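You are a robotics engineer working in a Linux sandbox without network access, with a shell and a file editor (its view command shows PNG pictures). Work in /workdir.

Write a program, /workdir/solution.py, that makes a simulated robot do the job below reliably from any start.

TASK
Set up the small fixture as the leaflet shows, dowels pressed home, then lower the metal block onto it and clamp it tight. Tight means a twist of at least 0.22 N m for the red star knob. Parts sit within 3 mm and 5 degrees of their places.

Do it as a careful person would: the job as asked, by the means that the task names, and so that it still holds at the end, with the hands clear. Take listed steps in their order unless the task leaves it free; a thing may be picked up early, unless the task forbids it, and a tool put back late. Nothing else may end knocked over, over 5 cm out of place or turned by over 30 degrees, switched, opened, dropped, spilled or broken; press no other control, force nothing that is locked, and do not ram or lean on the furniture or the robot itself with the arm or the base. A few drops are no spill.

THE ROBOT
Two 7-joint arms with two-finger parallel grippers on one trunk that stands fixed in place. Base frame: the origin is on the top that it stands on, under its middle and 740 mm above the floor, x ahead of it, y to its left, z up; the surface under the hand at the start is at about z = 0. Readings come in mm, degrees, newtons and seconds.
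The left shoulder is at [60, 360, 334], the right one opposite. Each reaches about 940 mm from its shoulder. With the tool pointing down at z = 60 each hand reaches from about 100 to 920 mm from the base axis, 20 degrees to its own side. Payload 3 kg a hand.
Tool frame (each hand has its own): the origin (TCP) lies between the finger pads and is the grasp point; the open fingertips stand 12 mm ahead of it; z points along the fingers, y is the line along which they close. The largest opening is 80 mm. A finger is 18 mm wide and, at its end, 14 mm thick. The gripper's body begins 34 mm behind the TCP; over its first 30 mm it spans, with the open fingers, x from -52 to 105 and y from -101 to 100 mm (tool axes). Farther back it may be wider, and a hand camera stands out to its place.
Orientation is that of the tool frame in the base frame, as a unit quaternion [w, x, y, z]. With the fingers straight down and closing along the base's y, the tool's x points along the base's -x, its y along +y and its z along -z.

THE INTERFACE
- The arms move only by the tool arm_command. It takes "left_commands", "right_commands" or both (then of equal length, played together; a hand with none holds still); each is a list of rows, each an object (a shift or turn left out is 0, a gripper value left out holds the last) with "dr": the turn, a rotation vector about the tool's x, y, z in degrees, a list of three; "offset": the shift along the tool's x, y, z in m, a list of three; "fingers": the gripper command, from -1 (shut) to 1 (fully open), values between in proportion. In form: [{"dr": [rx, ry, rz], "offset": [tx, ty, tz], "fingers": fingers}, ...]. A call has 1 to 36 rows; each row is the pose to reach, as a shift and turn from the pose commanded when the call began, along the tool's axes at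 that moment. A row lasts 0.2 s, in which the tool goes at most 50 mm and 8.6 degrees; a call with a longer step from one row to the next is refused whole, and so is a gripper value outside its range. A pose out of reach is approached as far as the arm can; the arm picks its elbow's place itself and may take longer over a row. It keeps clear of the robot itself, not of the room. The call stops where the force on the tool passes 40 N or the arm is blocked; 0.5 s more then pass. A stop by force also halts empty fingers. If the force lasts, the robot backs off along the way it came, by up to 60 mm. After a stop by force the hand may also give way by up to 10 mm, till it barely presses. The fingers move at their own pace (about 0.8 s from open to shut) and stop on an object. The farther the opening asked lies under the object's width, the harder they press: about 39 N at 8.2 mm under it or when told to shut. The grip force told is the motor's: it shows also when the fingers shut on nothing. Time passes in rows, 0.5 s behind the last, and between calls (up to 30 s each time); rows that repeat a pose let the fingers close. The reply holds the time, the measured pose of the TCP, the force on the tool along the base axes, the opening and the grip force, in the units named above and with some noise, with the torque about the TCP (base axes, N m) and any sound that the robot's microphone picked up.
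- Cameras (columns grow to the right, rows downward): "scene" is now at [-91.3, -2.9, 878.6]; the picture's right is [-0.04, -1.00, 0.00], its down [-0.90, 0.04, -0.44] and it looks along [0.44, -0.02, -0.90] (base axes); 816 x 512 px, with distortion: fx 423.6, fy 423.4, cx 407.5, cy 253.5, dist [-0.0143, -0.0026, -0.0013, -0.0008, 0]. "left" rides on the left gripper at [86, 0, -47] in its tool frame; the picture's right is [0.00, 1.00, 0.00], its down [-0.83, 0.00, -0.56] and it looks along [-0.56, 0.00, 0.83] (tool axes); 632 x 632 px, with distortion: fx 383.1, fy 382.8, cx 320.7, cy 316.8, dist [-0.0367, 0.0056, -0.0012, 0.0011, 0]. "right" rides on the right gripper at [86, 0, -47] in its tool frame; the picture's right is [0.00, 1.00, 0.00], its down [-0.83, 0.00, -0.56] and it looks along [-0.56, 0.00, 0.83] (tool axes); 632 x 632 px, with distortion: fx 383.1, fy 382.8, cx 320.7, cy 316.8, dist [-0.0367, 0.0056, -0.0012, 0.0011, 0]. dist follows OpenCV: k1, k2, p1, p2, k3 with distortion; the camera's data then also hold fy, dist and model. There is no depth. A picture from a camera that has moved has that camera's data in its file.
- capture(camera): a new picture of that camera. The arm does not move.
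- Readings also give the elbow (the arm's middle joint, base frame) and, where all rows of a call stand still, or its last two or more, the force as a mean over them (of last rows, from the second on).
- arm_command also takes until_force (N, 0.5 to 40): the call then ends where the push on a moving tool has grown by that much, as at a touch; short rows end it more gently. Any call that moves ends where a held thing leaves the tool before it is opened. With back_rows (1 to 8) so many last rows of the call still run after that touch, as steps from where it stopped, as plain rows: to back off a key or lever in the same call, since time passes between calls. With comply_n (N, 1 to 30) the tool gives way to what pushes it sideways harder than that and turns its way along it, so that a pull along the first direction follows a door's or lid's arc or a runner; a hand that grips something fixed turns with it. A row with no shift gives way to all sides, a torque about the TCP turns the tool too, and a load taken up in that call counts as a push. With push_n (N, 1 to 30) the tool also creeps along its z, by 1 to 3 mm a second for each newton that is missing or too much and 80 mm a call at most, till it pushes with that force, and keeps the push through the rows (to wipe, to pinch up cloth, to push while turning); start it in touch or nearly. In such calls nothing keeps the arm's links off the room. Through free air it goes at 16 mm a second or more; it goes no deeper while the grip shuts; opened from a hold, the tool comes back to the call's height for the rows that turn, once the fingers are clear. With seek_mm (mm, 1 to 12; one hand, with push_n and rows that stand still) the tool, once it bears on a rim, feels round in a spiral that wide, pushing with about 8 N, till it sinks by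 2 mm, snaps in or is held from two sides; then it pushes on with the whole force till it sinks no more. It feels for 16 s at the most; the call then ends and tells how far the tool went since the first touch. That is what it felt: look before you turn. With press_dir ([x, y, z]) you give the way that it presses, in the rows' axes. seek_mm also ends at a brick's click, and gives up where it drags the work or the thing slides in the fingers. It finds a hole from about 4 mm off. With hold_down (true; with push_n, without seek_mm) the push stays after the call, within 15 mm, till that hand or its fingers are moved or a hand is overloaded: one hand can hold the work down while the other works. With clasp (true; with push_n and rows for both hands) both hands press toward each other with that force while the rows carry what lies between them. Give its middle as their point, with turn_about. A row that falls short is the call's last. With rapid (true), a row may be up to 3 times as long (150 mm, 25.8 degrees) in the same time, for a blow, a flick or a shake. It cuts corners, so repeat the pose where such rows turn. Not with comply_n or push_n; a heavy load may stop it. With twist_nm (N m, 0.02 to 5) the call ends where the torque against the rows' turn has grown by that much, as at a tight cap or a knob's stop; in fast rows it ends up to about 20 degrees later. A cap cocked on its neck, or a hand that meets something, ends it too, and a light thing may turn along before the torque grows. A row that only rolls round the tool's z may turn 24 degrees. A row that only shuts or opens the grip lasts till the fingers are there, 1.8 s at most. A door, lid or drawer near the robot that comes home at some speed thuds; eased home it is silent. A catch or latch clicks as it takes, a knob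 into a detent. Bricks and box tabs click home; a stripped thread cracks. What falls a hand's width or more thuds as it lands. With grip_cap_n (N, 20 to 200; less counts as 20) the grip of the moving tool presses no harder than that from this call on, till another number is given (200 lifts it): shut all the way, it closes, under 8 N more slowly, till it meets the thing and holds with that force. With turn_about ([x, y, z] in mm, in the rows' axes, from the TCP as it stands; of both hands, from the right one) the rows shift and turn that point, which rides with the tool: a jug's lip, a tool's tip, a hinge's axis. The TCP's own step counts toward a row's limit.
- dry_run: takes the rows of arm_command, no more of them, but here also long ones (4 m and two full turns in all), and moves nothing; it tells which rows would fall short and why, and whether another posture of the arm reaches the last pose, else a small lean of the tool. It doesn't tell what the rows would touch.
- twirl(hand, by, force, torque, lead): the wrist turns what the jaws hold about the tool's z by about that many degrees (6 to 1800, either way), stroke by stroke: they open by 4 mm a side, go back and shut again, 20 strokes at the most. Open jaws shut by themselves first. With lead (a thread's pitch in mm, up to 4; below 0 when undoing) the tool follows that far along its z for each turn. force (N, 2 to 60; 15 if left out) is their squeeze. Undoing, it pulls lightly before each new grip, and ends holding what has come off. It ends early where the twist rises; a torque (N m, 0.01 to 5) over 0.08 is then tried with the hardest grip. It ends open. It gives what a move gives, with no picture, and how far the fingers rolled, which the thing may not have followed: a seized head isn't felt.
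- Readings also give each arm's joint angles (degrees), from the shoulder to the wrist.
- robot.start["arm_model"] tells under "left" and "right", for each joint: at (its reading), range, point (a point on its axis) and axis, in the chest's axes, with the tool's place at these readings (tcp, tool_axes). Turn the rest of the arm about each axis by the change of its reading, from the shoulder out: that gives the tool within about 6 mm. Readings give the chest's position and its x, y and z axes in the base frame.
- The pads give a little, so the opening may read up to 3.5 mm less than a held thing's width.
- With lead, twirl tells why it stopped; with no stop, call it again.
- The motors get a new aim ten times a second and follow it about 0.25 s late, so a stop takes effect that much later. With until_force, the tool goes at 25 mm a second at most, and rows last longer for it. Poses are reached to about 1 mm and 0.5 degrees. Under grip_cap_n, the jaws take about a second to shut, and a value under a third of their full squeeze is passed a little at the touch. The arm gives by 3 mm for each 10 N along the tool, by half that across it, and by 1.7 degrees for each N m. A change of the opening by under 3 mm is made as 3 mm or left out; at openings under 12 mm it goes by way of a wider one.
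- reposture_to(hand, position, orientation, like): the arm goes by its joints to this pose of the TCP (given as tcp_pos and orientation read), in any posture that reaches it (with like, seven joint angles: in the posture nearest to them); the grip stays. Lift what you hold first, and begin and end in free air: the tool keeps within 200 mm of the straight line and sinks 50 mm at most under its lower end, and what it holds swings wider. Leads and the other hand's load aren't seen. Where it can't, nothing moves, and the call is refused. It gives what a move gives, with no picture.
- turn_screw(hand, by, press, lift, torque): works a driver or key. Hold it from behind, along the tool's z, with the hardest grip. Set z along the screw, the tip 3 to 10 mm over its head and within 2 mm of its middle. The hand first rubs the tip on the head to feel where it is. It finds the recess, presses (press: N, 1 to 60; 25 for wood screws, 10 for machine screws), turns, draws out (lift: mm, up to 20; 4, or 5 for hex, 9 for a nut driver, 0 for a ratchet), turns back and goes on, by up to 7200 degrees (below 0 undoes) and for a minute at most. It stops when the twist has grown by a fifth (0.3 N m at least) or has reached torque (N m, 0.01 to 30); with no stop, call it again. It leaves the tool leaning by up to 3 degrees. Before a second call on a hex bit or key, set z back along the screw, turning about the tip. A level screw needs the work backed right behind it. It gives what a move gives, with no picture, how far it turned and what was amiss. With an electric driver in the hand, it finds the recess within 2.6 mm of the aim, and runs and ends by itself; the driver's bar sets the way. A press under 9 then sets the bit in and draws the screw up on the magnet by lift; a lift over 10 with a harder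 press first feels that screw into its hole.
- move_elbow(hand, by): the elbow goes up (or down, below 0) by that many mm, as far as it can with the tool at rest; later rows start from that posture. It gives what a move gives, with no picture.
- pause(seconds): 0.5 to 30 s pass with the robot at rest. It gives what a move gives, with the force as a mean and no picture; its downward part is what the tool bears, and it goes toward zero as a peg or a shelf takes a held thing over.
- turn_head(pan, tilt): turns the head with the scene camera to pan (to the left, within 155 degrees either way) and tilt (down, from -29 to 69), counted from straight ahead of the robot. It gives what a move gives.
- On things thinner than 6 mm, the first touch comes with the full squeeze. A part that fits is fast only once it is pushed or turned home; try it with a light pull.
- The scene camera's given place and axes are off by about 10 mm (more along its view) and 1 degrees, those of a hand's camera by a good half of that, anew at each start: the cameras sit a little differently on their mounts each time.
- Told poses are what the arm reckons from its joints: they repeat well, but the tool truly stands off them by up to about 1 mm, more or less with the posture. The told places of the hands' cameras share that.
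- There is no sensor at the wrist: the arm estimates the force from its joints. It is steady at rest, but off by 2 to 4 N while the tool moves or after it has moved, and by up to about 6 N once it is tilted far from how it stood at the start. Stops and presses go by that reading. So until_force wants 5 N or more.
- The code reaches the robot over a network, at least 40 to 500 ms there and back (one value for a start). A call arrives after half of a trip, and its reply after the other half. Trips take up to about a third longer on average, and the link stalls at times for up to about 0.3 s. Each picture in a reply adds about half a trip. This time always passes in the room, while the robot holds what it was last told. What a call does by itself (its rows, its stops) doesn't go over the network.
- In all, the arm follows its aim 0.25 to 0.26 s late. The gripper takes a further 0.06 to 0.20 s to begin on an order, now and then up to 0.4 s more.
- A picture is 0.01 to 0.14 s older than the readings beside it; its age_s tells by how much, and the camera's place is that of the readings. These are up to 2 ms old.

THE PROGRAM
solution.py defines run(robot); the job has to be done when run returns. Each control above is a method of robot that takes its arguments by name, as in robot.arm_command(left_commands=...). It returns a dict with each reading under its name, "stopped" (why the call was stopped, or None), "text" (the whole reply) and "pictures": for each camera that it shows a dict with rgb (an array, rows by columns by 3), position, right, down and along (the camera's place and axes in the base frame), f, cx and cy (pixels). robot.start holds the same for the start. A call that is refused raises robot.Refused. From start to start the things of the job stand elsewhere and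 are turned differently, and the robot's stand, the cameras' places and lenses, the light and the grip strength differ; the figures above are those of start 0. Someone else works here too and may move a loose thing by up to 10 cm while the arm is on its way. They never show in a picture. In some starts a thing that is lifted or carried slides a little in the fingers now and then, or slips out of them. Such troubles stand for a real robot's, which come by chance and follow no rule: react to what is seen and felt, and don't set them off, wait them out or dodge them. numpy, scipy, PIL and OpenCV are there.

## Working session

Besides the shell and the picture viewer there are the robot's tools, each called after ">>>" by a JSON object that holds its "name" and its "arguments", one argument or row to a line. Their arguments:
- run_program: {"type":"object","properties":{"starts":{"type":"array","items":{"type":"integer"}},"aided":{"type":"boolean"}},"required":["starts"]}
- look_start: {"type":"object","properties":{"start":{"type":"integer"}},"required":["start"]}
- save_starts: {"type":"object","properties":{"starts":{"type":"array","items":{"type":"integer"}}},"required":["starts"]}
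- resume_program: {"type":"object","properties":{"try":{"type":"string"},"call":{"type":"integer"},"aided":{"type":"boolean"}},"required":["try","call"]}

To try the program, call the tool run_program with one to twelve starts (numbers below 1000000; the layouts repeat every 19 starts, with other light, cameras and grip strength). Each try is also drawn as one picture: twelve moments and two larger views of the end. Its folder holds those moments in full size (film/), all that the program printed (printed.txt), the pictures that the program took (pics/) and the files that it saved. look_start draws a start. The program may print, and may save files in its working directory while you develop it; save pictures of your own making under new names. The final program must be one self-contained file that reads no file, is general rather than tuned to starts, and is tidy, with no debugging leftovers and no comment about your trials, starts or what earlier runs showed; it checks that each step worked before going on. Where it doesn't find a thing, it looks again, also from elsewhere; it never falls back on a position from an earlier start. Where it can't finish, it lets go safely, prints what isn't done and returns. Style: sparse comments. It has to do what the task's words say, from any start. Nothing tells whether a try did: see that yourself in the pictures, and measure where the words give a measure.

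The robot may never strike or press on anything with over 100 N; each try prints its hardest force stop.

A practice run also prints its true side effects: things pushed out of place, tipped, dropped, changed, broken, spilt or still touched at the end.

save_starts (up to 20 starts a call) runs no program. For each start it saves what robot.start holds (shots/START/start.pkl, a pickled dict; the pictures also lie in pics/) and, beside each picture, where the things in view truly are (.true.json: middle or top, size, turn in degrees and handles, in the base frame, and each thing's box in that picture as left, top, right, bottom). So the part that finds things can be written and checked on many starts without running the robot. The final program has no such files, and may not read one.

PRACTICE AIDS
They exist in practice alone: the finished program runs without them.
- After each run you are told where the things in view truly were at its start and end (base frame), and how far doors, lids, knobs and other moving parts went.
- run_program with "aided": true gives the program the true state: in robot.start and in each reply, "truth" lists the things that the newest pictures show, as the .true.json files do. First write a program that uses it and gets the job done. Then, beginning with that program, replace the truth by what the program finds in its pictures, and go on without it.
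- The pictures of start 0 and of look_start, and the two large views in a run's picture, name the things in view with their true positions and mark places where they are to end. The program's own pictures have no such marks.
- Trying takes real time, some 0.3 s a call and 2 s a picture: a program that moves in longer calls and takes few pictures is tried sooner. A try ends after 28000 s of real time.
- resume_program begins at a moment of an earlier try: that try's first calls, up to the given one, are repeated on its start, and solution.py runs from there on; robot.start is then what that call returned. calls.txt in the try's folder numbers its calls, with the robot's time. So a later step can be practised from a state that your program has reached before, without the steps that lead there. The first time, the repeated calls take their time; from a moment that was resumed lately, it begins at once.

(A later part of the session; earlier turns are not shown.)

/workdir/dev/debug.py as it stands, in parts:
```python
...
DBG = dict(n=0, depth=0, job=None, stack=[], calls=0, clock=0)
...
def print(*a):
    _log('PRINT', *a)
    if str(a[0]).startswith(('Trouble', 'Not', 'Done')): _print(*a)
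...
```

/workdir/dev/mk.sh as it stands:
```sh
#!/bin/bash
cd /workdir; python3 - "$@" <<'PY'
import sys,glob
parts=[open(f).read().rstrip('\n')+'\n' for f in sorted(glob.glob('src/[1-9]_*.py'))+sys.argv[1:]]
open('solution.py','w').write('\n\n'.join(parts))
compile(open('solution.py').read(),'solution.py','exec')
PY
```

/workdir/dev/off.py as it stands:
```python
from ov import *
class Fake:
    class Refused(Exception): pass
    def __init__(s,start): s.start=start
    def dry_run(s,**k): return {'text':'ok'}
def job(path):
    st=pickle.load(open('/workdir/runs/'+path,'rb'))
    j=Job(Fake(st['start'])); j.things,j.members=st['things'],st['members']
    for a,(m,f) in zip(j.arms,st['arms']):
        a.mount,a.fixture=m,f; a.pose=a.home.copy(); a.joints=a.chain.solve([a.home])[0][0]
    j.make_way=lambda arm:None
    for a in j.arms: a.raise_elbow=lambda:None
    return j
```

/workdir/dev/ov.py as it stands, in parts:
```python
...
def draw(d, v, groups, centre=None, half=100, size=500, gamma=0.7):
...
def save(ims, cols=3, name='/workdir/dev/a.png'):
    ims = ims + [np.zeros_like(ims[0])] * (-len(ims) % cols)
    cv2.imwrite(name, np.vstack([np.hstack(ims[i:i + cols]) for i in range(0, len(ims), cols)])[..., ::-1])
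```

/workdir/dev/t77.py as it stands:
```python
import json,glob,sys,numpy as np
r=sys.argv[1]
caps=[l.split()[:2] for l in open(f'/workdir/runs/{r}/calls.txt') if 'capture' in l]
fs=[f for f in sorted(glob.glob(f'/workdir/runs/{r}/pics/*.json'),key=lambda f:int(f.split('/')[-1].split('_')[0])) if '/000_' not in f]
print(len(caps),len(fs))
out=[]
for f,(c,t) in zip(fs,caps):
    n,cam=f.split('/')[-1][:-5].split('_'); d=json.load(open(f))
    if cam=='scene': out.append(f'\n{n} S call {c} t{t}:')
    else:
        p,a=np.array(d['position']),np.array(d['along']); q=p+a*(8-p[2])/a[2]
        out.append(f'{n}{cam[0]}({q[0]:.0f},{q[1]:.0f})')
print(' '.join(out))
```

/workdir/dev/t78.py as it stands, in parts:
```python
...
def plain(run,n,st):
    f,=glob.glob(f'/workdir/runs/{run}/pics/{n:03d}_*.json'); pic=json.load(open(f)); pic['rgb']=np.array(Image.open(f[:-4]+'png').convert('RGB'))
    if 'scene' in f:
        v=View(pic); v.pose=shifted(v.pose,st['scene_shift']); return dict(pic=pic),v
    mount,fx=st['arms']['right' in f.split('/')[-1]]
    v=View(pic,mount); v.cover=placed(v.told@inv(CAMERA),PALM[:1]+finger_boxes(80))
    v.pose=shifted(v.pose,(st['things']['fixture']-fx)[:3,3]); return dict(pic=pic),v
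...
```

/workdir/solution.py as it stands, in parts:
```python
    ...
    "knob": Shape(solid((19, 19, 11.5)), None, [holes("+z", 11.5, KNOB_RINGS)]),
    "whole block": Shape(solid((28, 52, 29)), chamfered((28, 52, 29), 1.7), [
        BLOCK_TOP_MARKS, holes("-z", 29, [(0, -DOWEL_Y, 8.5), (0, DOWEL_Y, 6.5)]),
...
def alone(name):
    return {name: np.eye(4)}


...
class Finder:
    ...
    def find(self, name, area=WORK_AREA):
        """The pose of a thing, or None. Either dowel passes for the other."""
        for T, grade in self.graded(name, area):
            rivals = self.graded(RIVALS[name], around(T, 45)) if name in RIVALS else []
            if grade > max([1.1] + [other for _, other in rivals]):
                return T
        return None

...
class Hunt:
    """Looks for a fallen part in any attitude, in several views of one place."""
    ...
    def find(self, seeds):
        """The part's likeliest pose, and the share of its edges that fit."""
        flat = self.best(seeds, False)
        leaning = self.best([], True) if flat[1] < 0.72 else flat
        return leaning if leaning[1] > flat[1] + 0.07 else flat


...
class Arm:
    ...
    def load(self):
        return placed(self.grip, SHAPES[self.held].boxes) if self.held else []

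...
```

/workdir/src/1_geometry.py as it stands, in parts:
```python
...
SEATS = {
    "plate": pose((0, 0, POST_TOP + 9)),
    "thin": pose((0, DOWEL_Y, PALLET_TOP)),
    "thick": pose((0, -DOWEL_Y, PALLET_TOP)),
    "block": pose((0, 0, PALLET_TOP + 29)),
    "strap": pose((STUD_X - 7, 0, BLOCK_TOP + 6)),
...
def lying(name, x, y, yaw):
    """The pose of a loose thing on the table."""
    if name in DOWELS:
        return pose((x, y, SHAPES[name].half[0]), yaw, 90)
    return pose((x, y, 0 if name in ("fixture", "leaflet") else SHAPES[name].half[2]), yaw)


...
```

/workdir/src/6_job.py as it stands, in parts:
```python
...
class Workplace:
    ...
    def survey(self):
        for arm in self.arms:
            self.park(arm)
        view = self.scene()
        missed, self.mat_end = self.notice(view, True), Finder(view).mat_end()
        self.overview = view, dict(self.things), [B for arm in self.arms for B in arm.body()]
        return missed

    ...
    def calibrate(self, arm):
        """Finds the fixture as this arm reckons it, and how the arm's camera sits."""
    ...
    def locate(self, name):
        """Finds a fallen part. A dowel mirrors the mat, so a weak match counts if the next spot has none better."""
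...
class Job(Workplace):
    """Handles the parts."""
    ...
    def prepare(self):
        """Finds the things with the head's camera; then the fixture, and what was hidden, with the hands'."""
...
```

View /workdir/dev/a.png

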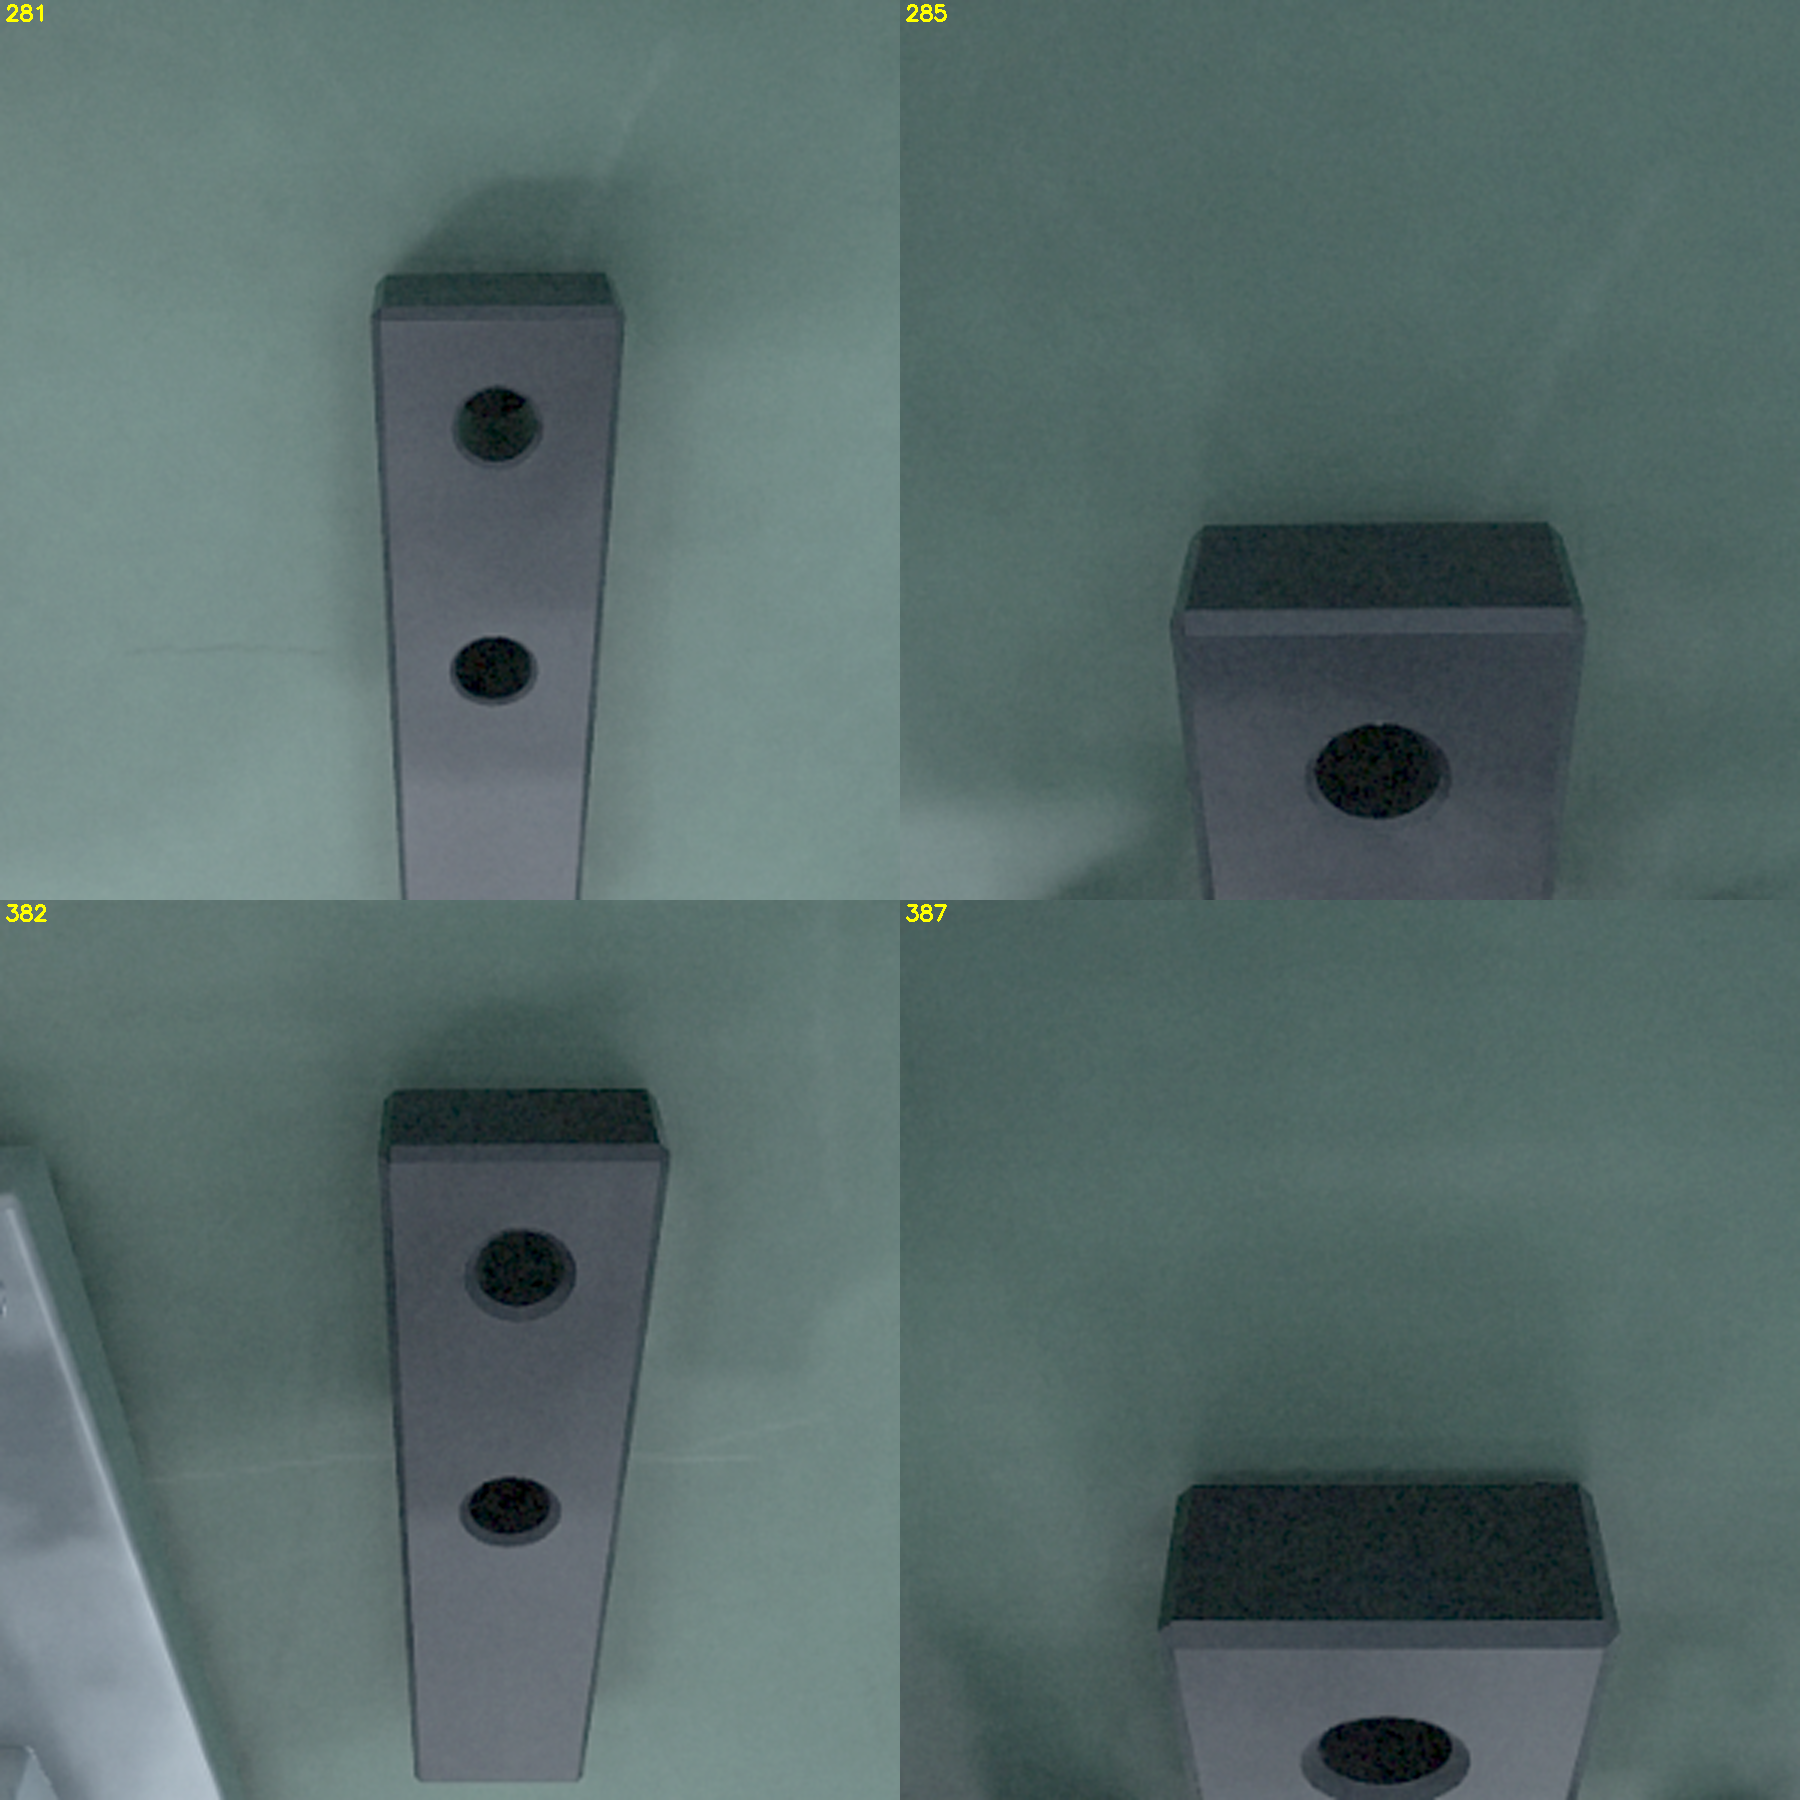

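```bash
cd /workdir/dev; cat > ends.py <<'E'
import glob,cv2,sys,numpy as np
ims=[]
for r in sorted(glob.glob(f'/workdir/runs/{sys.argv[1]}_start*')):
    f=sorted(glob.glob(r+'/pics/*.png'),key=lambda f:int(f.split('/')[-1].split('_')[0]))[-1]; im=cv2.imread(f)
    im=cv2.resize((255*(im/255.)**0.7).astype(np.uint8),(360,360),interpolation=cv2.INTER_AREA); cv2.putText(im,r[-4:],(5,20),0,0.7,(0,255,255),2); ims.append(im)
ims+=[0*ims[0]]*(-len(ims)%4)
cv2.imwrite('/workdir/dev/a.png',np.vstack([np.hstack(ims[i:i+4]) for i in range(0,len(ims),4)]))
E
python3 ends.py 055; cmp ../solution.py final_055.py && echo same
```

```text
same
```

View /workdir/dev/a.png

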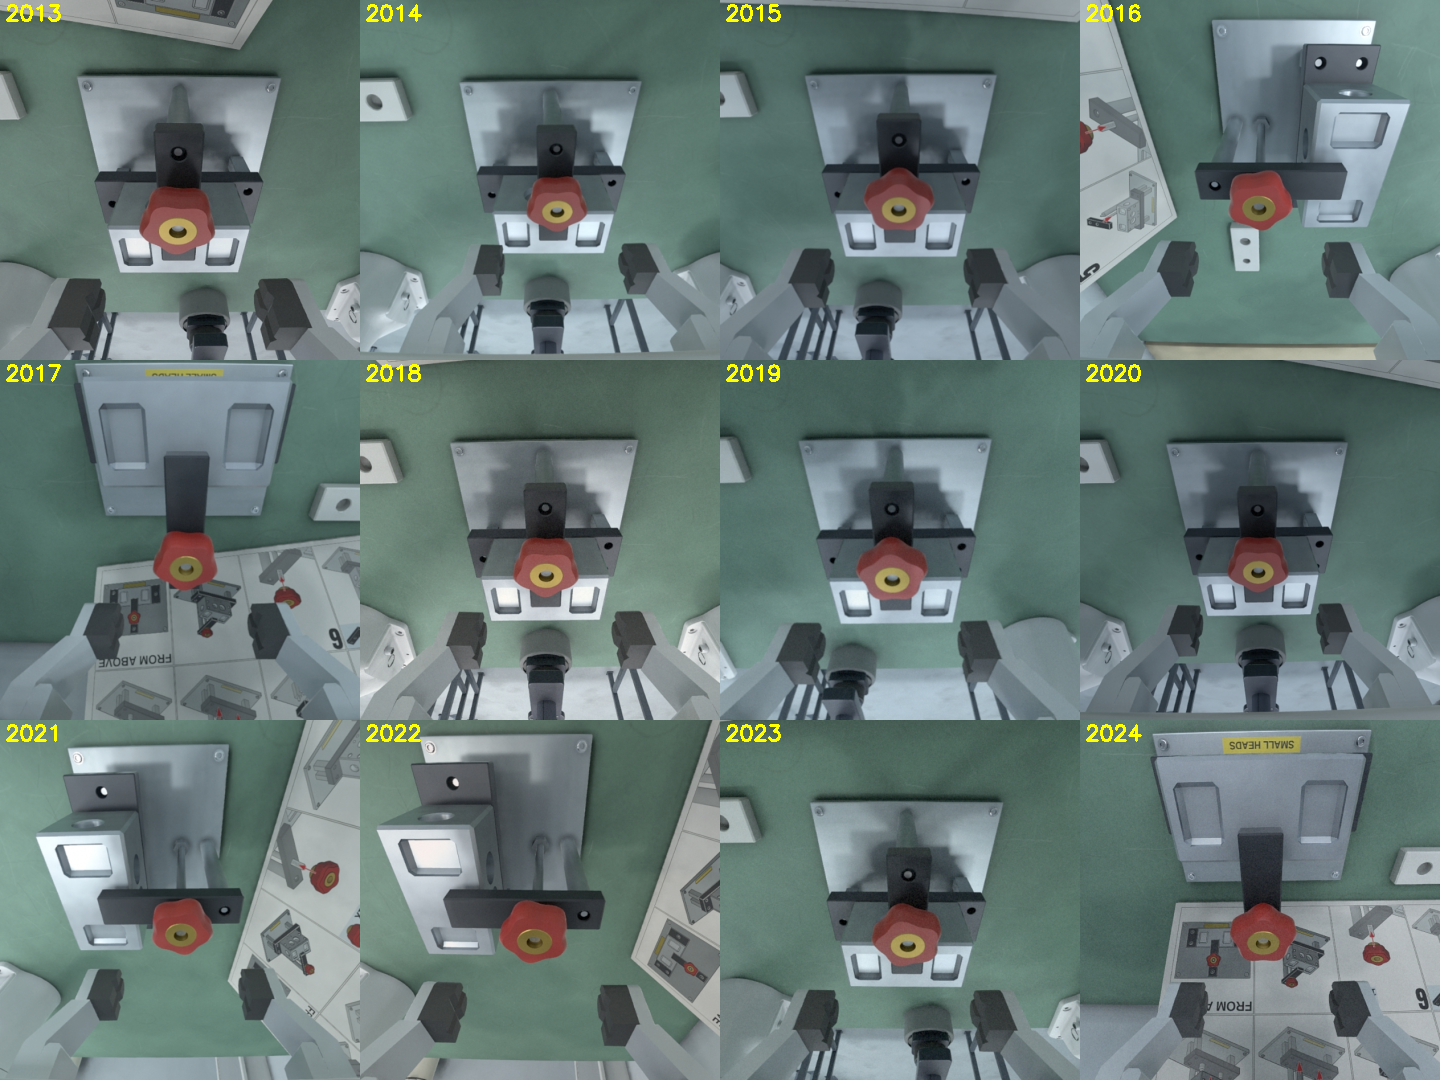

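>>> {"name": "run_program", "arguments": {
  "starts": [2025,2026,2027,2028,2029,2030,2031,3101,3102,3103,3104,3105]
}}

```text
start 2025: the program ran to its end; ended at 1555 s after 684 calls; force stops 0; side effects: none; picture: runs/056_start2025/film.png
truly, at the start (base frame, mm): pallet plate middle [155.0, 179.0, 9.0], turned -104.0 degrees; metal block middle [219.0, -314.0, 29.0], turned -59.0 degrees; clamp strap middle [352.0, -403.0, 6.0], turned 81.0 degrees; thin dowel middle [478.0, -48.0, 6.0], turned 128.0 degrees; thick dowel middle [476.0, 53.0, 8.0], turned 0.0 degrees; red star knob middle [559.0, -439.0, 12.0], turned -4.0 degrees; leaflet middle [612.0, -82.0, 133.0], turned -92.0 degrees; dowel holder middle [415.0, 120.0, 8.0], turned -90.0 degrees
truly, at the end (base frame, mm): pallet plate middle [325.0, -100.0, 59.0], turned -90.0 degrees; metal block middle [325.0, -101.0, 97.0], turned -90.0 degrees; clamp strap middle [380.0, -100.0, 132.0], turned -90.0 degrees; red star knob middle [387.0, -100.0, 150.0], turned 53.0 degrees
Trouble: the plate is no longer where it was
Trouble: the right arm was stopped on its way: stopped in row 27 (right hand): the held thing left the tool; the commanded pose is now the measured one
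Trouble: the right arm was stopped on its way: stopped in row 10 (right hand): the held thing left the tool; the commanded pose is now the measured one
Trouble: the right arm was stopped on its way: stopped in row 7 (right hand): the held thing left the tool; the commanded pose is now the measured one
Trouble: the right arm was stopped on its way: stopped in row 4 (right hand): the held thing left the tool; the commanded pose is now the measured one
Done: the block is clamped.

start 2026: the program ran to its end; ended at 1373 s after 648 calls; force stops 0; side effects: none; picture: runs/056_start2026/film.png
truly, at the start (base frame, mm): pallet plate middle [127.0, 173.0, 9.0], turned 113.0 degrees; metal block middle [397.0, -334.0, 29.0], turned -43.0 degrees; clamp strap middle [232.0, -290.0, 6.0], turned -124.0 degrees; thin dowel middle [169.0, -112.0, 6.0], turned 163.0 degrees; thick dowel middle [304.0, 74.0, 8.0], turned -41.0 degrees; red star knob middle [250.0, -482.0, 12.0], turned 168.0 degrees; leaflet middle [567.0, -114.0, 133.0], turned -90.0 degrees; dowel holder middle [365.0, 120.0, 8.0], turned -90.0 degrees
truly, at the end (base frame, mm): pallet plate middle [275.0, -100.0, 59.0], turned -90.0 degrees; metal block middle [275.0, -100.0, 97.0], turned -90.0 degrees; clamp strap middle [330.0, -99.0, 132.0], turned -90.0 degrees; red star knob middle [337.0, -100.0, 150.0], turned -132.0 degrees
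Trouble: the plate is no longer where it was
Done: the block is clamped.

start 2027: the program ran to its end; ended at 1662 s after 687 calls; force stops 0; side effects: none; picture: runs/056_start2027/film.png
truly, at the start (base frame, mm): pallet plate middle [160.0, 114.0, 9.0], turned 64.0 degrees; metal block middle [452.0, -390.0, 29.0], turned -89.0 degrees; clamp strap middle [289.0, -302.0, 6.0], turned 9.0 degrees; thin dowel middle [359.0, 199.0, 6.0], turned 75.0 degrees; thick dowel middle [374.0, -55.0, 8.0], turned 22.0 degrees; leaflet middle [524.0, -100.0, 133.0], turned -90.0 degrees; dowel holder middle [315.0, 120.0, 8.0], turned -90.0 degrees
truly, at the end (base frame, mm): pallet plate middle [225.0, -100.0, 59.0], turned -90.0 degrees; metal block middle [225.0, -100.0, 97.0], turned -90.0 degrees; clamp strap middle [280.0, -100.0, 132.0], turned -90.0 degrees; red star knob middle [287.0, -100.0, 150.0], turned -6.0 degrees
Trouble: the fingers met something beside the knob
Trouble: the knob cannot be taken the right way
Done: the block is clamped.

start 2028: the program ran to its end; ended at 4596 s after 1534 calls; force stops 0; side effects: none; picture: runs/056_start2028/film.png
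truly, at the start (base frame, mm): pallet plate middle [173.0, 216.0, 9.0], turned 151.0 degrees; metal block middle [382.0, -243.0, 29.0], turned 126.0 degrees; clamp strap middle [198.0, -56.0, 6.0], turned 142.0 degrees; thin dowel middle [437.0, 64.0, 6.0], turned 162.0 degrees; thick dowel middle [238.0, 67.0, 8.0], turned -176.0 degrees; red star knob middle [189.0, -286.0, 12.0], turned 168.0 degrees; leaflet middle [581.0, -57.0, 133.0], turned -92.0 degrees; dowel holder middle [415.0, 170.0, 8.0], turned -90.0 degrees
truly, at the end (base frame, mm): pallet plate middle [325.0, -50.0, 59.0], turned -90.0 degrees; metal block middle [411.0, 92.0, 38.0], turned 26.0 degrees; clamp strap middle [198.0, -56.0, 6.0], turned 142.0 degrees; thin dowel middle [325.0, -17.0, 68.0], turned -20.0 degrees; thick dowel middle [325.0, -83.0, 68.0], turned 18.0 degrees; red star knob middle [189.0, -286.0, 12.0], turned 168.0 degrees
Trouble: the right arm was stopped on its way: stopped in row 10 (right hand): the held thing left the tool; the commanded pose is now the measured one
Trouble: the thick is no longer where it was
Trouble: the right arm was stopped on its way: stopped in row 27 (right hand): the held thing left the tool; the commanded pose is now the measured one
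Trouble: the block cannot be set right
Trouble: the block cannot be set right
Trouble: the block cannot be set right
Trouble: the block cannot be set right
Trouble: the block cannot be set right
Trouble: the block cannot be set right
Trouble: the block cannot be set right
Trouble: the block cannot be set right
Trouble: the block cannot be set right
Not done: lowering the block, laying the strap on, tightening the knob

start 2029: the program ran to its end; ended at 1064 s after 417 calls; force stops 1, the hardest at 40 N; side effects: none; picture: runs/056_start2029/film.png
truly, at the start (base frame, mm): pallet plate middle [294.0, 335.0, 9.0], turned -85.0 degrees; metal block middle [180.0, -50.0, 29.0], turned 62.0 degrees; clamp strap middle [263.0, -259.0, 6.0], turned 111.0 degrees; thin dowel middle [397.0, 384.0, 6.0], turned 58.0 degrees; thick dowel middle [227.0, 80.0, 8.0], turned -90.0 degrees; red star knob middle [433.0, -175.0, 12.0], turned -29.0 degrees; leaflet middle [597.0, 52.0, 133.0], turned -90.0 degrees; dowel holder middle [415.0, 270.0, 8.0], turned -90.0 degrees
truly, at the end (base frame, mm): pallet plate middle [325.0, 50.0, 59.0], turned -90.0 degrees; metal block middle [325.0, 50.0, 97.0], turned -90.0 degrees; clamp strap middle [380.0, 50.0, 132.0], turned -90.0 degrees; red star knob middle [387.0, 50.0, 150.0], turned 119.0 degrees
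Done: the block is clamped.

start 2030: the program ran to its end; ended at 1007 s after 439 calls; force stops 0; side effects: none; picture: runs/056_start2030/film.png
truly, at the start (base frame, mm): pallet plate middle [240.0, 300.0, 9.0], turned 124.0 degrees; metal block middle [237.0, -141.0, 29.0], turned 10.0 degrees; clamp strap middle [392.0, -323.0, 6.0], turned 27.0 degrees; thin dowel middle [324.0, 181.0, 6.0], turned 21.0 degrees; thick dowel middle [469.0, 20.0, 8.0], turned -48.0 degrees; red star knob middle [362.0, -119.0, 12.0], turned 143.0 degrees; leaflet middle [630.0, 44.0, 133.0], turned -90.0 degrees; dowel holder middle [415.0, 270.0, 8.0], turned -90.0 degrees
truly, at the end (base frame, mm): pallet plate middle [325.0, 50.0, 59.0], turned -90.0 degrees; metal block middle [325.0, 50.0, 97.0], turned -90.0 degrees; clamp strap middle [380.0, 50.0, 132.0], turned -90.0 degrees; red star knob middle [387.0, 50.0, 150.0], turned 156.0 degrees
Trouble: the thick is no longer where it was
Done: the block is clamped.

start 2031: the program ran to its end; ended at 1114 s after 493 calls; force stops 0; side effects: none; picture: runs/056_start2031/film.png
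truly, at the start (base frame, mm): pallet plate middle [178.0, 44.0, 9.0], turned -101.0 degrees; metal block middle [207.0, -205.0, 29.0], turned 65.0 degrees; clamp strap middle [275.0, -396.0, 6.0], turned 41.0 degrees; thin dowel middle [495.0, 132.0, 6.0], turned 82.0 degrees; thick dowel middle [556.0, 199.0, 8.0], turned 32.0 degrees; red star knob middle [473.0, -155.0, 12.0], turned 91.0 degrees; dowel holder middle [415.0, 170.0, 8.0], turned -90.0 degrees; leaflet middle [623.0, -94.0, 133.0], turned -92.0 degrees
truly, at the end (base frame, mm): pallet plate middle [325.0, -50.0, 59.0], turned -90.0 degrees; metal block middle [325.0, -49.0, 97.0], turned -90.0 degrees; clamp strap middle [380.0, -50.0, 132.0], turned -90.0 degrees; red star knob middle [387.0, -50.0, 150.0], turned -90.0 degrees
Trouble: the thick is no longer where it was
Done: the block is clamped.

start 3101: the program ran to its end; ended at 1280 s after 542 calls; force stops 0; side effects: none; picture: runs/056_start3101/film.png
truly, at the start (base frame, mm): pallet plate middle [149.0, 163.0, 9.0], turned -87.0 degrees; metal block middle [267.0, -259.0, 29.0], turned -42.0 degrees; clamp strap middle [397.0, -311.0, 6.0], turned 20.0 degrees; thin dowel middle [262.0, 160.0, 6.0], turned 25.0 degrees; thick dowel middle [306.0, 195.0, 8.0], turned 6.0 degrees; red star knob middle [206.0, -114.0, 12.0], turned -63.0 degrees; leaflet middle [553.0, -61.0, 133.0], turned -87.0 degrees; dowel holder middle [365.0, 220.0, 8.0], turned -90.0 degrees
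truly, at the end (base frame, mm): pallet plate middle [275.0, 0.0, 59.0], turned -90.0 degrees; metal block middle [275.0, 1.0, 97.0], turned -90.0 degrees; clamp strap middle [330.0, 0.0, 132.0], turned -90.0 degrees; red star knob middle [337.0, 0.0, 150.0], turned 153.0 degrees
Trouble: the plate is no longer where it was
Trouble: the right arm was stopped on its way: stopped in row 5 (right hand): the held thing left the tool; the commanded pose is now the measured one
Trouble: the left arm finds no way
Trouble: the knob slipped out
Done: the block is clamped.

start 3102: the program ran to its end; ended at 1306 s after 541 calls; force stops 0; side effects: none; picture: runs/056_start3102/film.png
truly, at the start (base frame, mm): pallet plate middle [377.0, 263.0, 9.0], turned 164.0 degrees; metal block middle [168.0, -106.0, 29.0], turned 160.0 degrees; clamp strap middle [432.0, -319.0, 6.0], turned -139.0 degrees; thin dowel middle [231.0, 18.0, 6.0], turned -175.0 degrees; thick dowel middle [175.0, 56.0, 8.0], turned 23.0 degrees; red star knob middle [459.0, -512.0, 12.0], turned -117.0 degrees; leaflet middle [626.0, -42.0, 133.0], turned -88.0 degrees; dowel holder middle [415.0, 120.0, 8.0], turned -90.0 degrees
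truly, at the end (base frame, mm): pallet plate middle [325.0, -100.0, 59.0], turned -90.0 degrees; metal block middle [325.0, -100.0, 97.0], turned -90.0 degrees; clamp strap middle [380.0, -100.0, 132.0], turned -90.0 degrees; red star knob middle [387.0, -100.0, 150.0], turned -175.0 degrees
Trouble: the left arm was stopped on its way: stopped in row 8 (left hand): the held thing left the tool; the commanded pose is now the measured one
Trouble: the right arm was stopped on its way: stopped in row 6 (right hand): the held thing left the tool; the commanded pose is now the measured one
Done: the block is clamped.

start 3103: the program ran to its end; ended at 3011 s after 1266 calls; force stops 0; side effects: none; picture: runs/056_start3103/film.png
truly, at the start (base frame, mm): pallet plate middle [76.0, 140.0, 9.0], turned -46.0 degrees; metal block middle [205.0, -197.0, 29.0], turned -11.0 degrees; clamp strap middle [343.0, -392.0, 6.0], turned -141.0 degrees; thin dowel middle [298.0, 193.0, 6.0], turned -25.0 degrees; thick dowel middle [210.0, -104.0, 8.0], turned 30.0 degrees; red star knob middle [375.0, -202.0, 12.0], turned -110.0 degrees; leaflet middle [549.0, -34.0, 133.0], turned -97.0 degrees; dowel holder middle [365.0, 220.0, 8.0], turned -90.0 degrees
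truly, at the end (base frame, mm): pallet plate middle [275.0, 0.0, 59.0], turned -90.0 degrees; metal block middle [274.0, 0.0, 97.0], turned -90.0 degrees; clamp strap middle [330.0, 0.0, 132.0], turned -90.0 degrees; red star knob middle [337.0, 0.0, 150.0], turned -124.0 degrees
Trouble: the right arm was stopped on its way: stopped in row 4 (right hand): the held thing left the tool; the commanded pose is now the measured one
Trouble: the thin cannot be taken the right way
Trouble: the thin is not between the fingers
Trouble: the left arm was stopped on its way: stopped in row 30 (left hand): the held thing left the tool; the commanded pose is now the measured one
Trouble: the left arm was stopped on its way: stopped in row 36 (left hand): the held thing left the tool; the commanded pose is now the measured one
Trouble: the left arm was stopped on its way: stopped in row 6 (left hand): the held thing left the tool; the commanded pose is now the measured one
Trouble: the left arm was stopped on its way: stopped in row 6 (left hand): the held thing left the tool; the commanded pose is now the measured one
Done: the block is clamped.

start 3104: the program ran to its end; ended at 1001 s after 451 calls; force stops 0; side effects: none; picture: runs/056_start3104/film.png
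truly, at the start (base frame, mm): pallet plate middle [224.0, 247.0, 9.0], turned 134.0 degrees; metal block middle [198.0, -63.0, 29.0], turned 104.0 degrees; clamp strap middle [409.0, -387.0, 6.0], turned -65.0 degrees; thin dowel middle [488.0, 181.0, 6.0], turned 111.0 degrees; thick dowel middle [312.0, 120.0, 8.0], turned 20.0 degrees; red star knob middle [299.0, -225.0, 12.0], turned 30.0 degrees; leaflet middle [584.0, -116.0, 133.0], turned -95.0 degrees; dowel holder middle [415.0, 170.0, 8.0], turned -90.0 degrees
truly, at the end (base frame, mm): pallet plate middle [325.0, -50.0, 59.0], turned -90.0 degrees; metal block middle [325.0, -49.0, 97.0], turned -90.0 degrees; clamp strap middle [380.0, -50.0, 132.0], turned -90.0 degrees; red star knob middle [387.0, -50.0, 150.0], turned -131.0 degrees
Trouble: the block is no longer where it was
Done: the block is clamped.

start 3105: the program ran to its end; ended at 960 s after 385 calls; force stops 1, the hardest at 40 N; side effects: none; picture: runs/056_start3105/film.png
truly, at the start (base frame, mm): pallet plate middle [254.0, 324.0, 9.0], turned -164.0 degrees; metal block middle [237.0, -273.0, 29.0], turned 59.0 degrees; clamp strap middle [390.0, -306.0, 6.0], turned -46.0 degrees; thin dowel middle [389.0, 305.0, 6.0], turned -118.0 degrees; thick dowel middle [349.0, 117.0, 8.0], turned 151.0 degrees; red star knob middle [496.0, -272.0, 12.0], turned 96.0 degrees; leaflet middle [631.0, -35.0, 133.0], turned -90.0 degrees; dowel holder middle [415.0, 170.0, 8.0], turned -90.0 degrees
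truly, at the end (base frame, mm): pallet plate middle [325.0, -50.0, 59.0], turned -90.0 degrees; metal block middle [325.0, -50.0, 97.0], turned -90.0 degrees; clamp strap middle [380.0, -50.0, 132.0], turned -90.0 degrees; red star knob middle [387.0, -50.0, 150.0], turned -166.0 degrees
Done: the block is clamped.
```

```bash
cd /workdir/dev; python3 t77.py 056_start2028 | cut -c1-260 | head -30
```

```text
232 232

013 S call 11 t17.1: 019l(359,-41) 023l(358,-39) 029l(357,-42) 033l(357,-41) 042r(359,-50) 046r(359,-51) 051r(357,-48) 055r(358,-48) 
060 S call 50 t87.0: 066l(175,207) 078r(147,233) 083r(152,229) 089r(327,-83) 098r(326,-95) 
103 S call 85 t159.4: 110r(436,66) 
131 S call 107 t256.3: 138r(439,72) 
159 S call 130 t378.2: 165r(441,75) 
185 S call 152 t486.0: 191r(319,115) 198r(355,105) 203r(354,106) 
223 S call 188 t550.6: 229r(330,86) 233r(326,92) 238r(323,82) 
244 S call 208 t597.4: 249r(323,85) 255r(292,66) 259r(294,68) 266r(-623,-3394) 273r(-2433,-9850) 
304 S call 265 t710.2: 310r(240,71) 316r(276,70) 
323 S call 284 t747.2: 329r(197,22) 333r(189,24) 337r(192,16) 
341 S call 302 t786.3: 346r(188,25) 353r(188,27) 357r(204,98) 364r(439,-113) 370r(413,-107) 379r(421,-108) 391l(348,-82) 392l(348,-82) 
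424 S call 382 t939.4: 430r(373,-239) 437r(372,-226) 441r(372,-223) 
452 S call 409 t994.5: 457l(706,521) 461l(704,521) 465l(706,561) 469l(333,-41) 479r(409,74) 483r(402,82) 487r(397,70) 
496 S call 451 t1126.5: 501r(441,94) 505r(411,119) 521l(390,75) 
529 S call 483 t1216.9: 534r(440,93) 538r(411,120) 554l(390,76) 
562 S call 515 t1307.5: 567r(441,92) 571r(411,120) 587l(393,77) 
595 S call 547 t1398.2: 600r(440,94) 604r(410,119) 620l(392,76) 629r(137,368) 633r(155,377) 643l(133,373) 652r(400,-16) 660l(384,-12) 668r(387,-19) 677l(397,-85) 682l(385,-79) 687l(384,-86) 695r(461,-53) 699r(460,-43) 706l(453,-59) 710l(338,-50) 715l(315,-46) 
759 S call 706 t1924.4: 764r(440,93) 768r(409,119) 784l(392,75) 792r(168,379) 802r(179,388) 811l(162,386) 818r(229,-383) 823r(218,-378) 835l(212,-386) 841l(294,445) 845l(294,445) 850l(282,441) 859r(399,-17) 867l(384,-12) 876r(387,-19) 884l(399,-85) 889l(385,-8
978 S call 920 t2603.1: 983r(442,94) 987r(411,119) 1003l(392,75) 1011r(178,383) 1021r(193,396) 1029l(173,389) 1035l(320,479) 1039l(318,481) 1044l(307,476) 1048l(8,582) 1052l(-0,591) 1057l(4,579) 1065r(399,-16) 1073l(383,-12) 1082r(387,-18) 1090l(399,-85) 1095l
1185 S call 1123 t3253.6: 1190r(441,93) 1194r(411,121) 1210l(392,76) 1217r(227,-382) 1222r(218,-379) 1231l(216,-386) 1238r(337,-470) 1243r(324,-465) 1249r(335,-469) 1254r(185,382) 1266r(198,398) 1274l(180,388) 1282r(401,-17) 1290l(385,-12) 1298r(387,-19) 1307l
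1400 S call 1335 t3943.9: 1405r(442,94) 1409r(409,121) 1425l(393,75) 1430l(228,405) 1437r(216,409) 1445l(216,401) 1455l(191,-383) 1462r(207,-357) 1466r(189,-366) 1472r(332,-481) 1477r(321,-478) 1482r(331,-484) 1486r(401,-16) 1494l(385,-11) 1502r(387,-18) 1510l
```

View /workdir/runs/056_start2028/film.png

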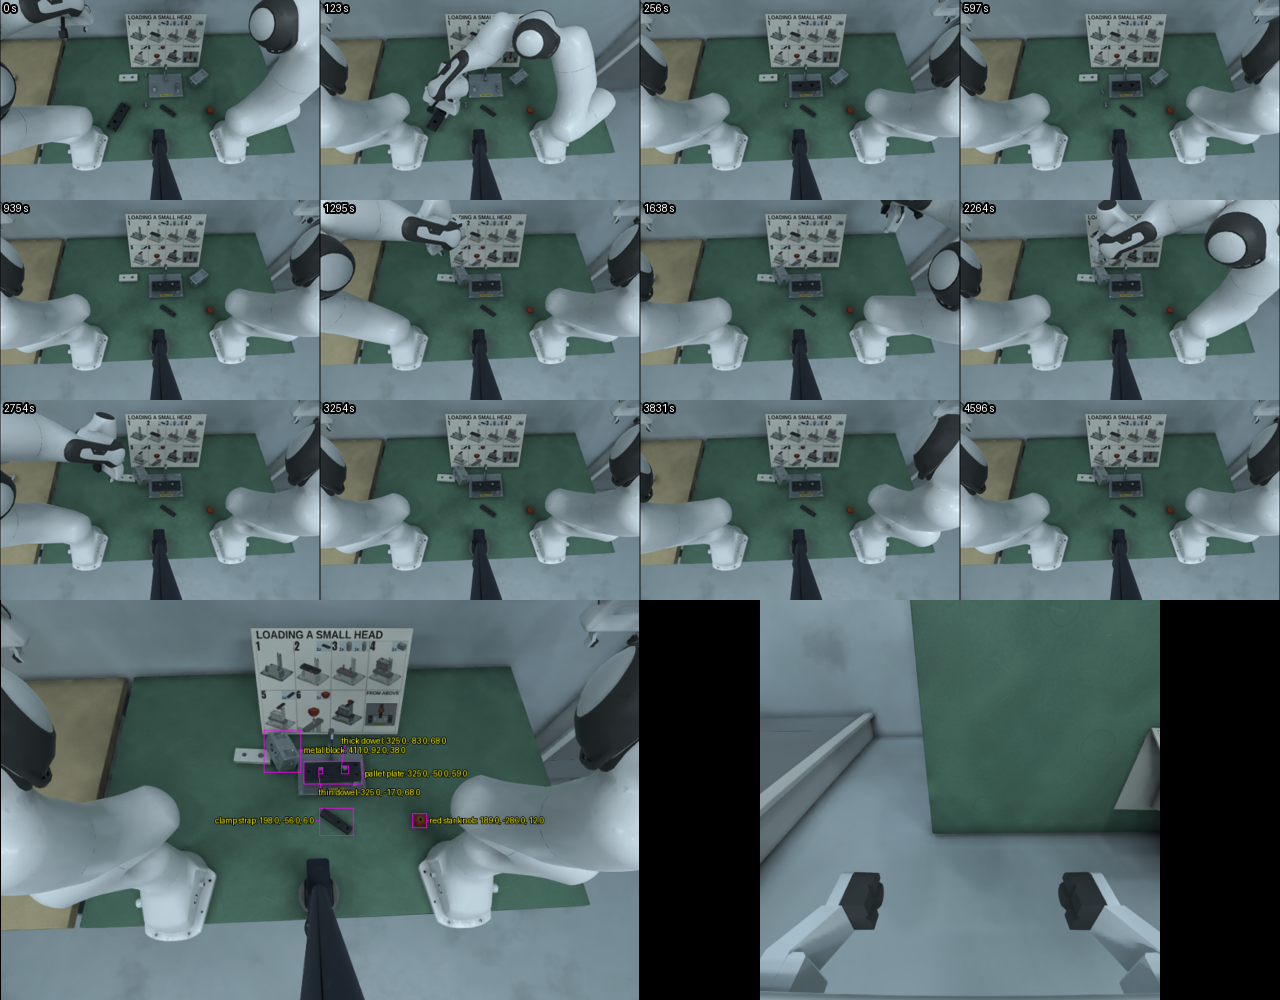

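```bash
cd /workdir; cat > dev/probe.py <<'E'
def _probe(self):
    self.members.update({n: SEATS[n] for n in ('plate', 'thin', 'thick')})
    self.survey()
    for arm in self.arms: self.calibrate(arm)
    self.survey()
    self.things['block'] = lying('block', 411, 92, 0)
    self.fallen = {'block'}; DBG['part'] = 'block'
    self.locate('block')
    state = dict(things=self.things, members=self.members, scene_shift=self.scene_shift, arms=[(x.mount, x.fixture) for x in self.arms], start={k: v for k, v in self.robot.start.items() if k != 'pictures'})
    pickle.dump(state, open('state_block_0.st', 'wb'))
Job.work = _probe
E
dev/mk.sh dev/debug.py dev/probe.py
```

```text
(no output)
```

>>> {"name": "resume_program", "arguments": {
  "try": "056_start2028",
  "call": 451,
  "aided": true
}}

```text
start 2028: the program crashed; ended at 1165 s after 26 calls; force stops 0; side effects: none; picture: runs/057_start2028/film.png
truly, at the start (base frame, mm): pallet plate middle [173.0, 216.0, 9.0], turned 151.0 degrees; metal block middle [382.0, -243.0, 29.0], turned 126.0 degrees; clamp strap middle [198.0, -56.0, 6.0], turned 142.0 degrees; thin dowel middle [437.0, 64.0, 6.0], turned 162.0 degrees; thick dowel middle [238.0, 67.0, 8.0], turned -176.0 degrees; red star knob middle [189.0, -286.0, 12.0], turned 168.0 degrees; leaflet middle [581.0, -57.0, 133.0], turned -92.0 degrees; dowel holder middle [415.0, 170.0, 8.0], turned -90.0 degrees
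truly, at the end (base frame, mm): pallet plate middle [325.0, -50.0, 59.0], turned -90.0 degrees; metal block middle [411.0, 92.0, 38.0], turned 26.0 degrees; clamp strap middle [198.0, -56.0, 6.0], turned 142.0 degrees; thin dowel middle [325.0, -17.0, 68.0], turned -20.0 degrees; thick dowel middle [325.0, -83.0, 68.0], turned 18.0 degrees; red star knob middle [189.0, -286.0, 12.0], turned 168.0 degrees; leaflet middle [581.0, -57.0, 133.0], turned -92.0 degrees; dowel holder middle [414.0, 181.0, 8.0], turned -95.0 degrees
Traceback (most recent call last):
  File "solution.py", line 1993, in run
    Job(robot).work()
    ~~~~~~~~~~~~~~~^^
  File "solution.py", line 2099, in _probe
    for arm in self.arms: self.calibrate(arm)
                          ~~~~~~~~~~~~~~^^^^^
  File "solution.py", line 2049, in g
    r = f(self, *a, **k)
  File "solution.py", line 1368, in calibrate
    raise Trouble("the fixture is not seen well")
<run_path>.Trouble: the fixture is not seen well
```

```bash
cd /workdir; cat > dev/probe.py <<'E'
def _probe(self):
    self.prepare()
    state = dict(things=self.things, members=self.members, scene_shift=self.scene_shift, arms=[(x.mount, x.fixture) for x in self.arms], start={k: v for k, v in self.robot.start.items() if k != 'pictures'})
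    pickle.dump(state, open('state_plate_0.st', 'wb'))
Job.work = _probe
E
dev/mk.sh dev/debug.py dev/probe.py
```

```text
(no output)
```

>>> {"name": "run_program", "arguments": {
  "starts": [2028],
  "aided": true
}}

```text
start 2028: the program ran to its end; ended at 76 s after 47 calls; force stops 0; side effects: none; picture: runs/058_start2028/film.png
truly, at the start (base frame, mm): pallet plate middle [173.0, 216.0, 9.0], turned 151.0 degrees; metal block middle [382.0, -243.0, 29.0], turned 126.0 degrees; clamp strap middle [198.0, -56.0, 6.0], turned 142.0 degrees; thin dowel middle [437.0, 64.0, 6.0], turned 162.0 degrees; thick dowel middle [238.0, 67.0, 8.0], turned -176.0 degrees; red star knob middle [189.0, -286.0, 12.0], turned 168.0 degrees; leaflet middle [581.0, -57.0, 133.0], turned -92.0 degrees; dowel holder middle [415.0, 170.0, 8.0], turned -90.0 degrees
truly, at the end (base frame, mm): pallet plate middle [173.0, 216.0, 9.0], turned 151.0 degrees; metal block middle [382.0, -243.0, 29.0], turned 126.0 degrees; clamp strap middle [198.0, -56.0, 6.0], turned 142.0 degrees; thin dowel middle [437.0, 64.0, 6.0], turned 162.0 degrees; thick dowel middle [238.0, 67.0, 8.0], turned -176.0 degrees; red star knob middle [189.0, -286.0, 12.0], turned 168.0 degrees; leaflet middle [581.0, -57.0, 133.0], turned -92.0 degrees; dowel holder middle [415.0, 170.0, 8.0], turned -90.0 degrees
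```

```bash
cd /workdir; cp dev/final_055.py solution.py; cd dev; cat > t85.py <<'E'
from t78 import *
from off import job
st=pickle.load(open('/workdir/runs/058_start2028/state_plate_0.st','rb'))
for n in ('plate','thin','thick'): st['members'][n]=SEATS[n]; st['things'].pop(n,None)
st['things']['holder']=lying('holder',414,181,-5)
things={k:T for k,T in st['things'].items() if k!='block'}; things.update({m:things['fixture']@s for m,s in st['members'].items()})
ds=[plain('056_start2028',n,st) for n in (501,505,521)]
T,q=Hunt([v for d,v in ds],'block',np.array([411,92,38.]),things).find([]); print(T,q)
st['things']['block']=T
pickle.dump(st,open('/workdir/runs/058_start2028/state_block_451.st','wb'))
save([draw(d,v,[(alone('whole block'),T,(255,0,0))],T[:3,3],250) for d,v in ds])
E
python3 t85.py
```

```text
[[ -0.41  -0.89   0.19 412.93]
 [  0.81  -0.45  -0.38  92.63]
 [  0.42  -0.     0.91  39.02]
 [  0.     0.     0.     1.  ]] 0.7860169491525424
```

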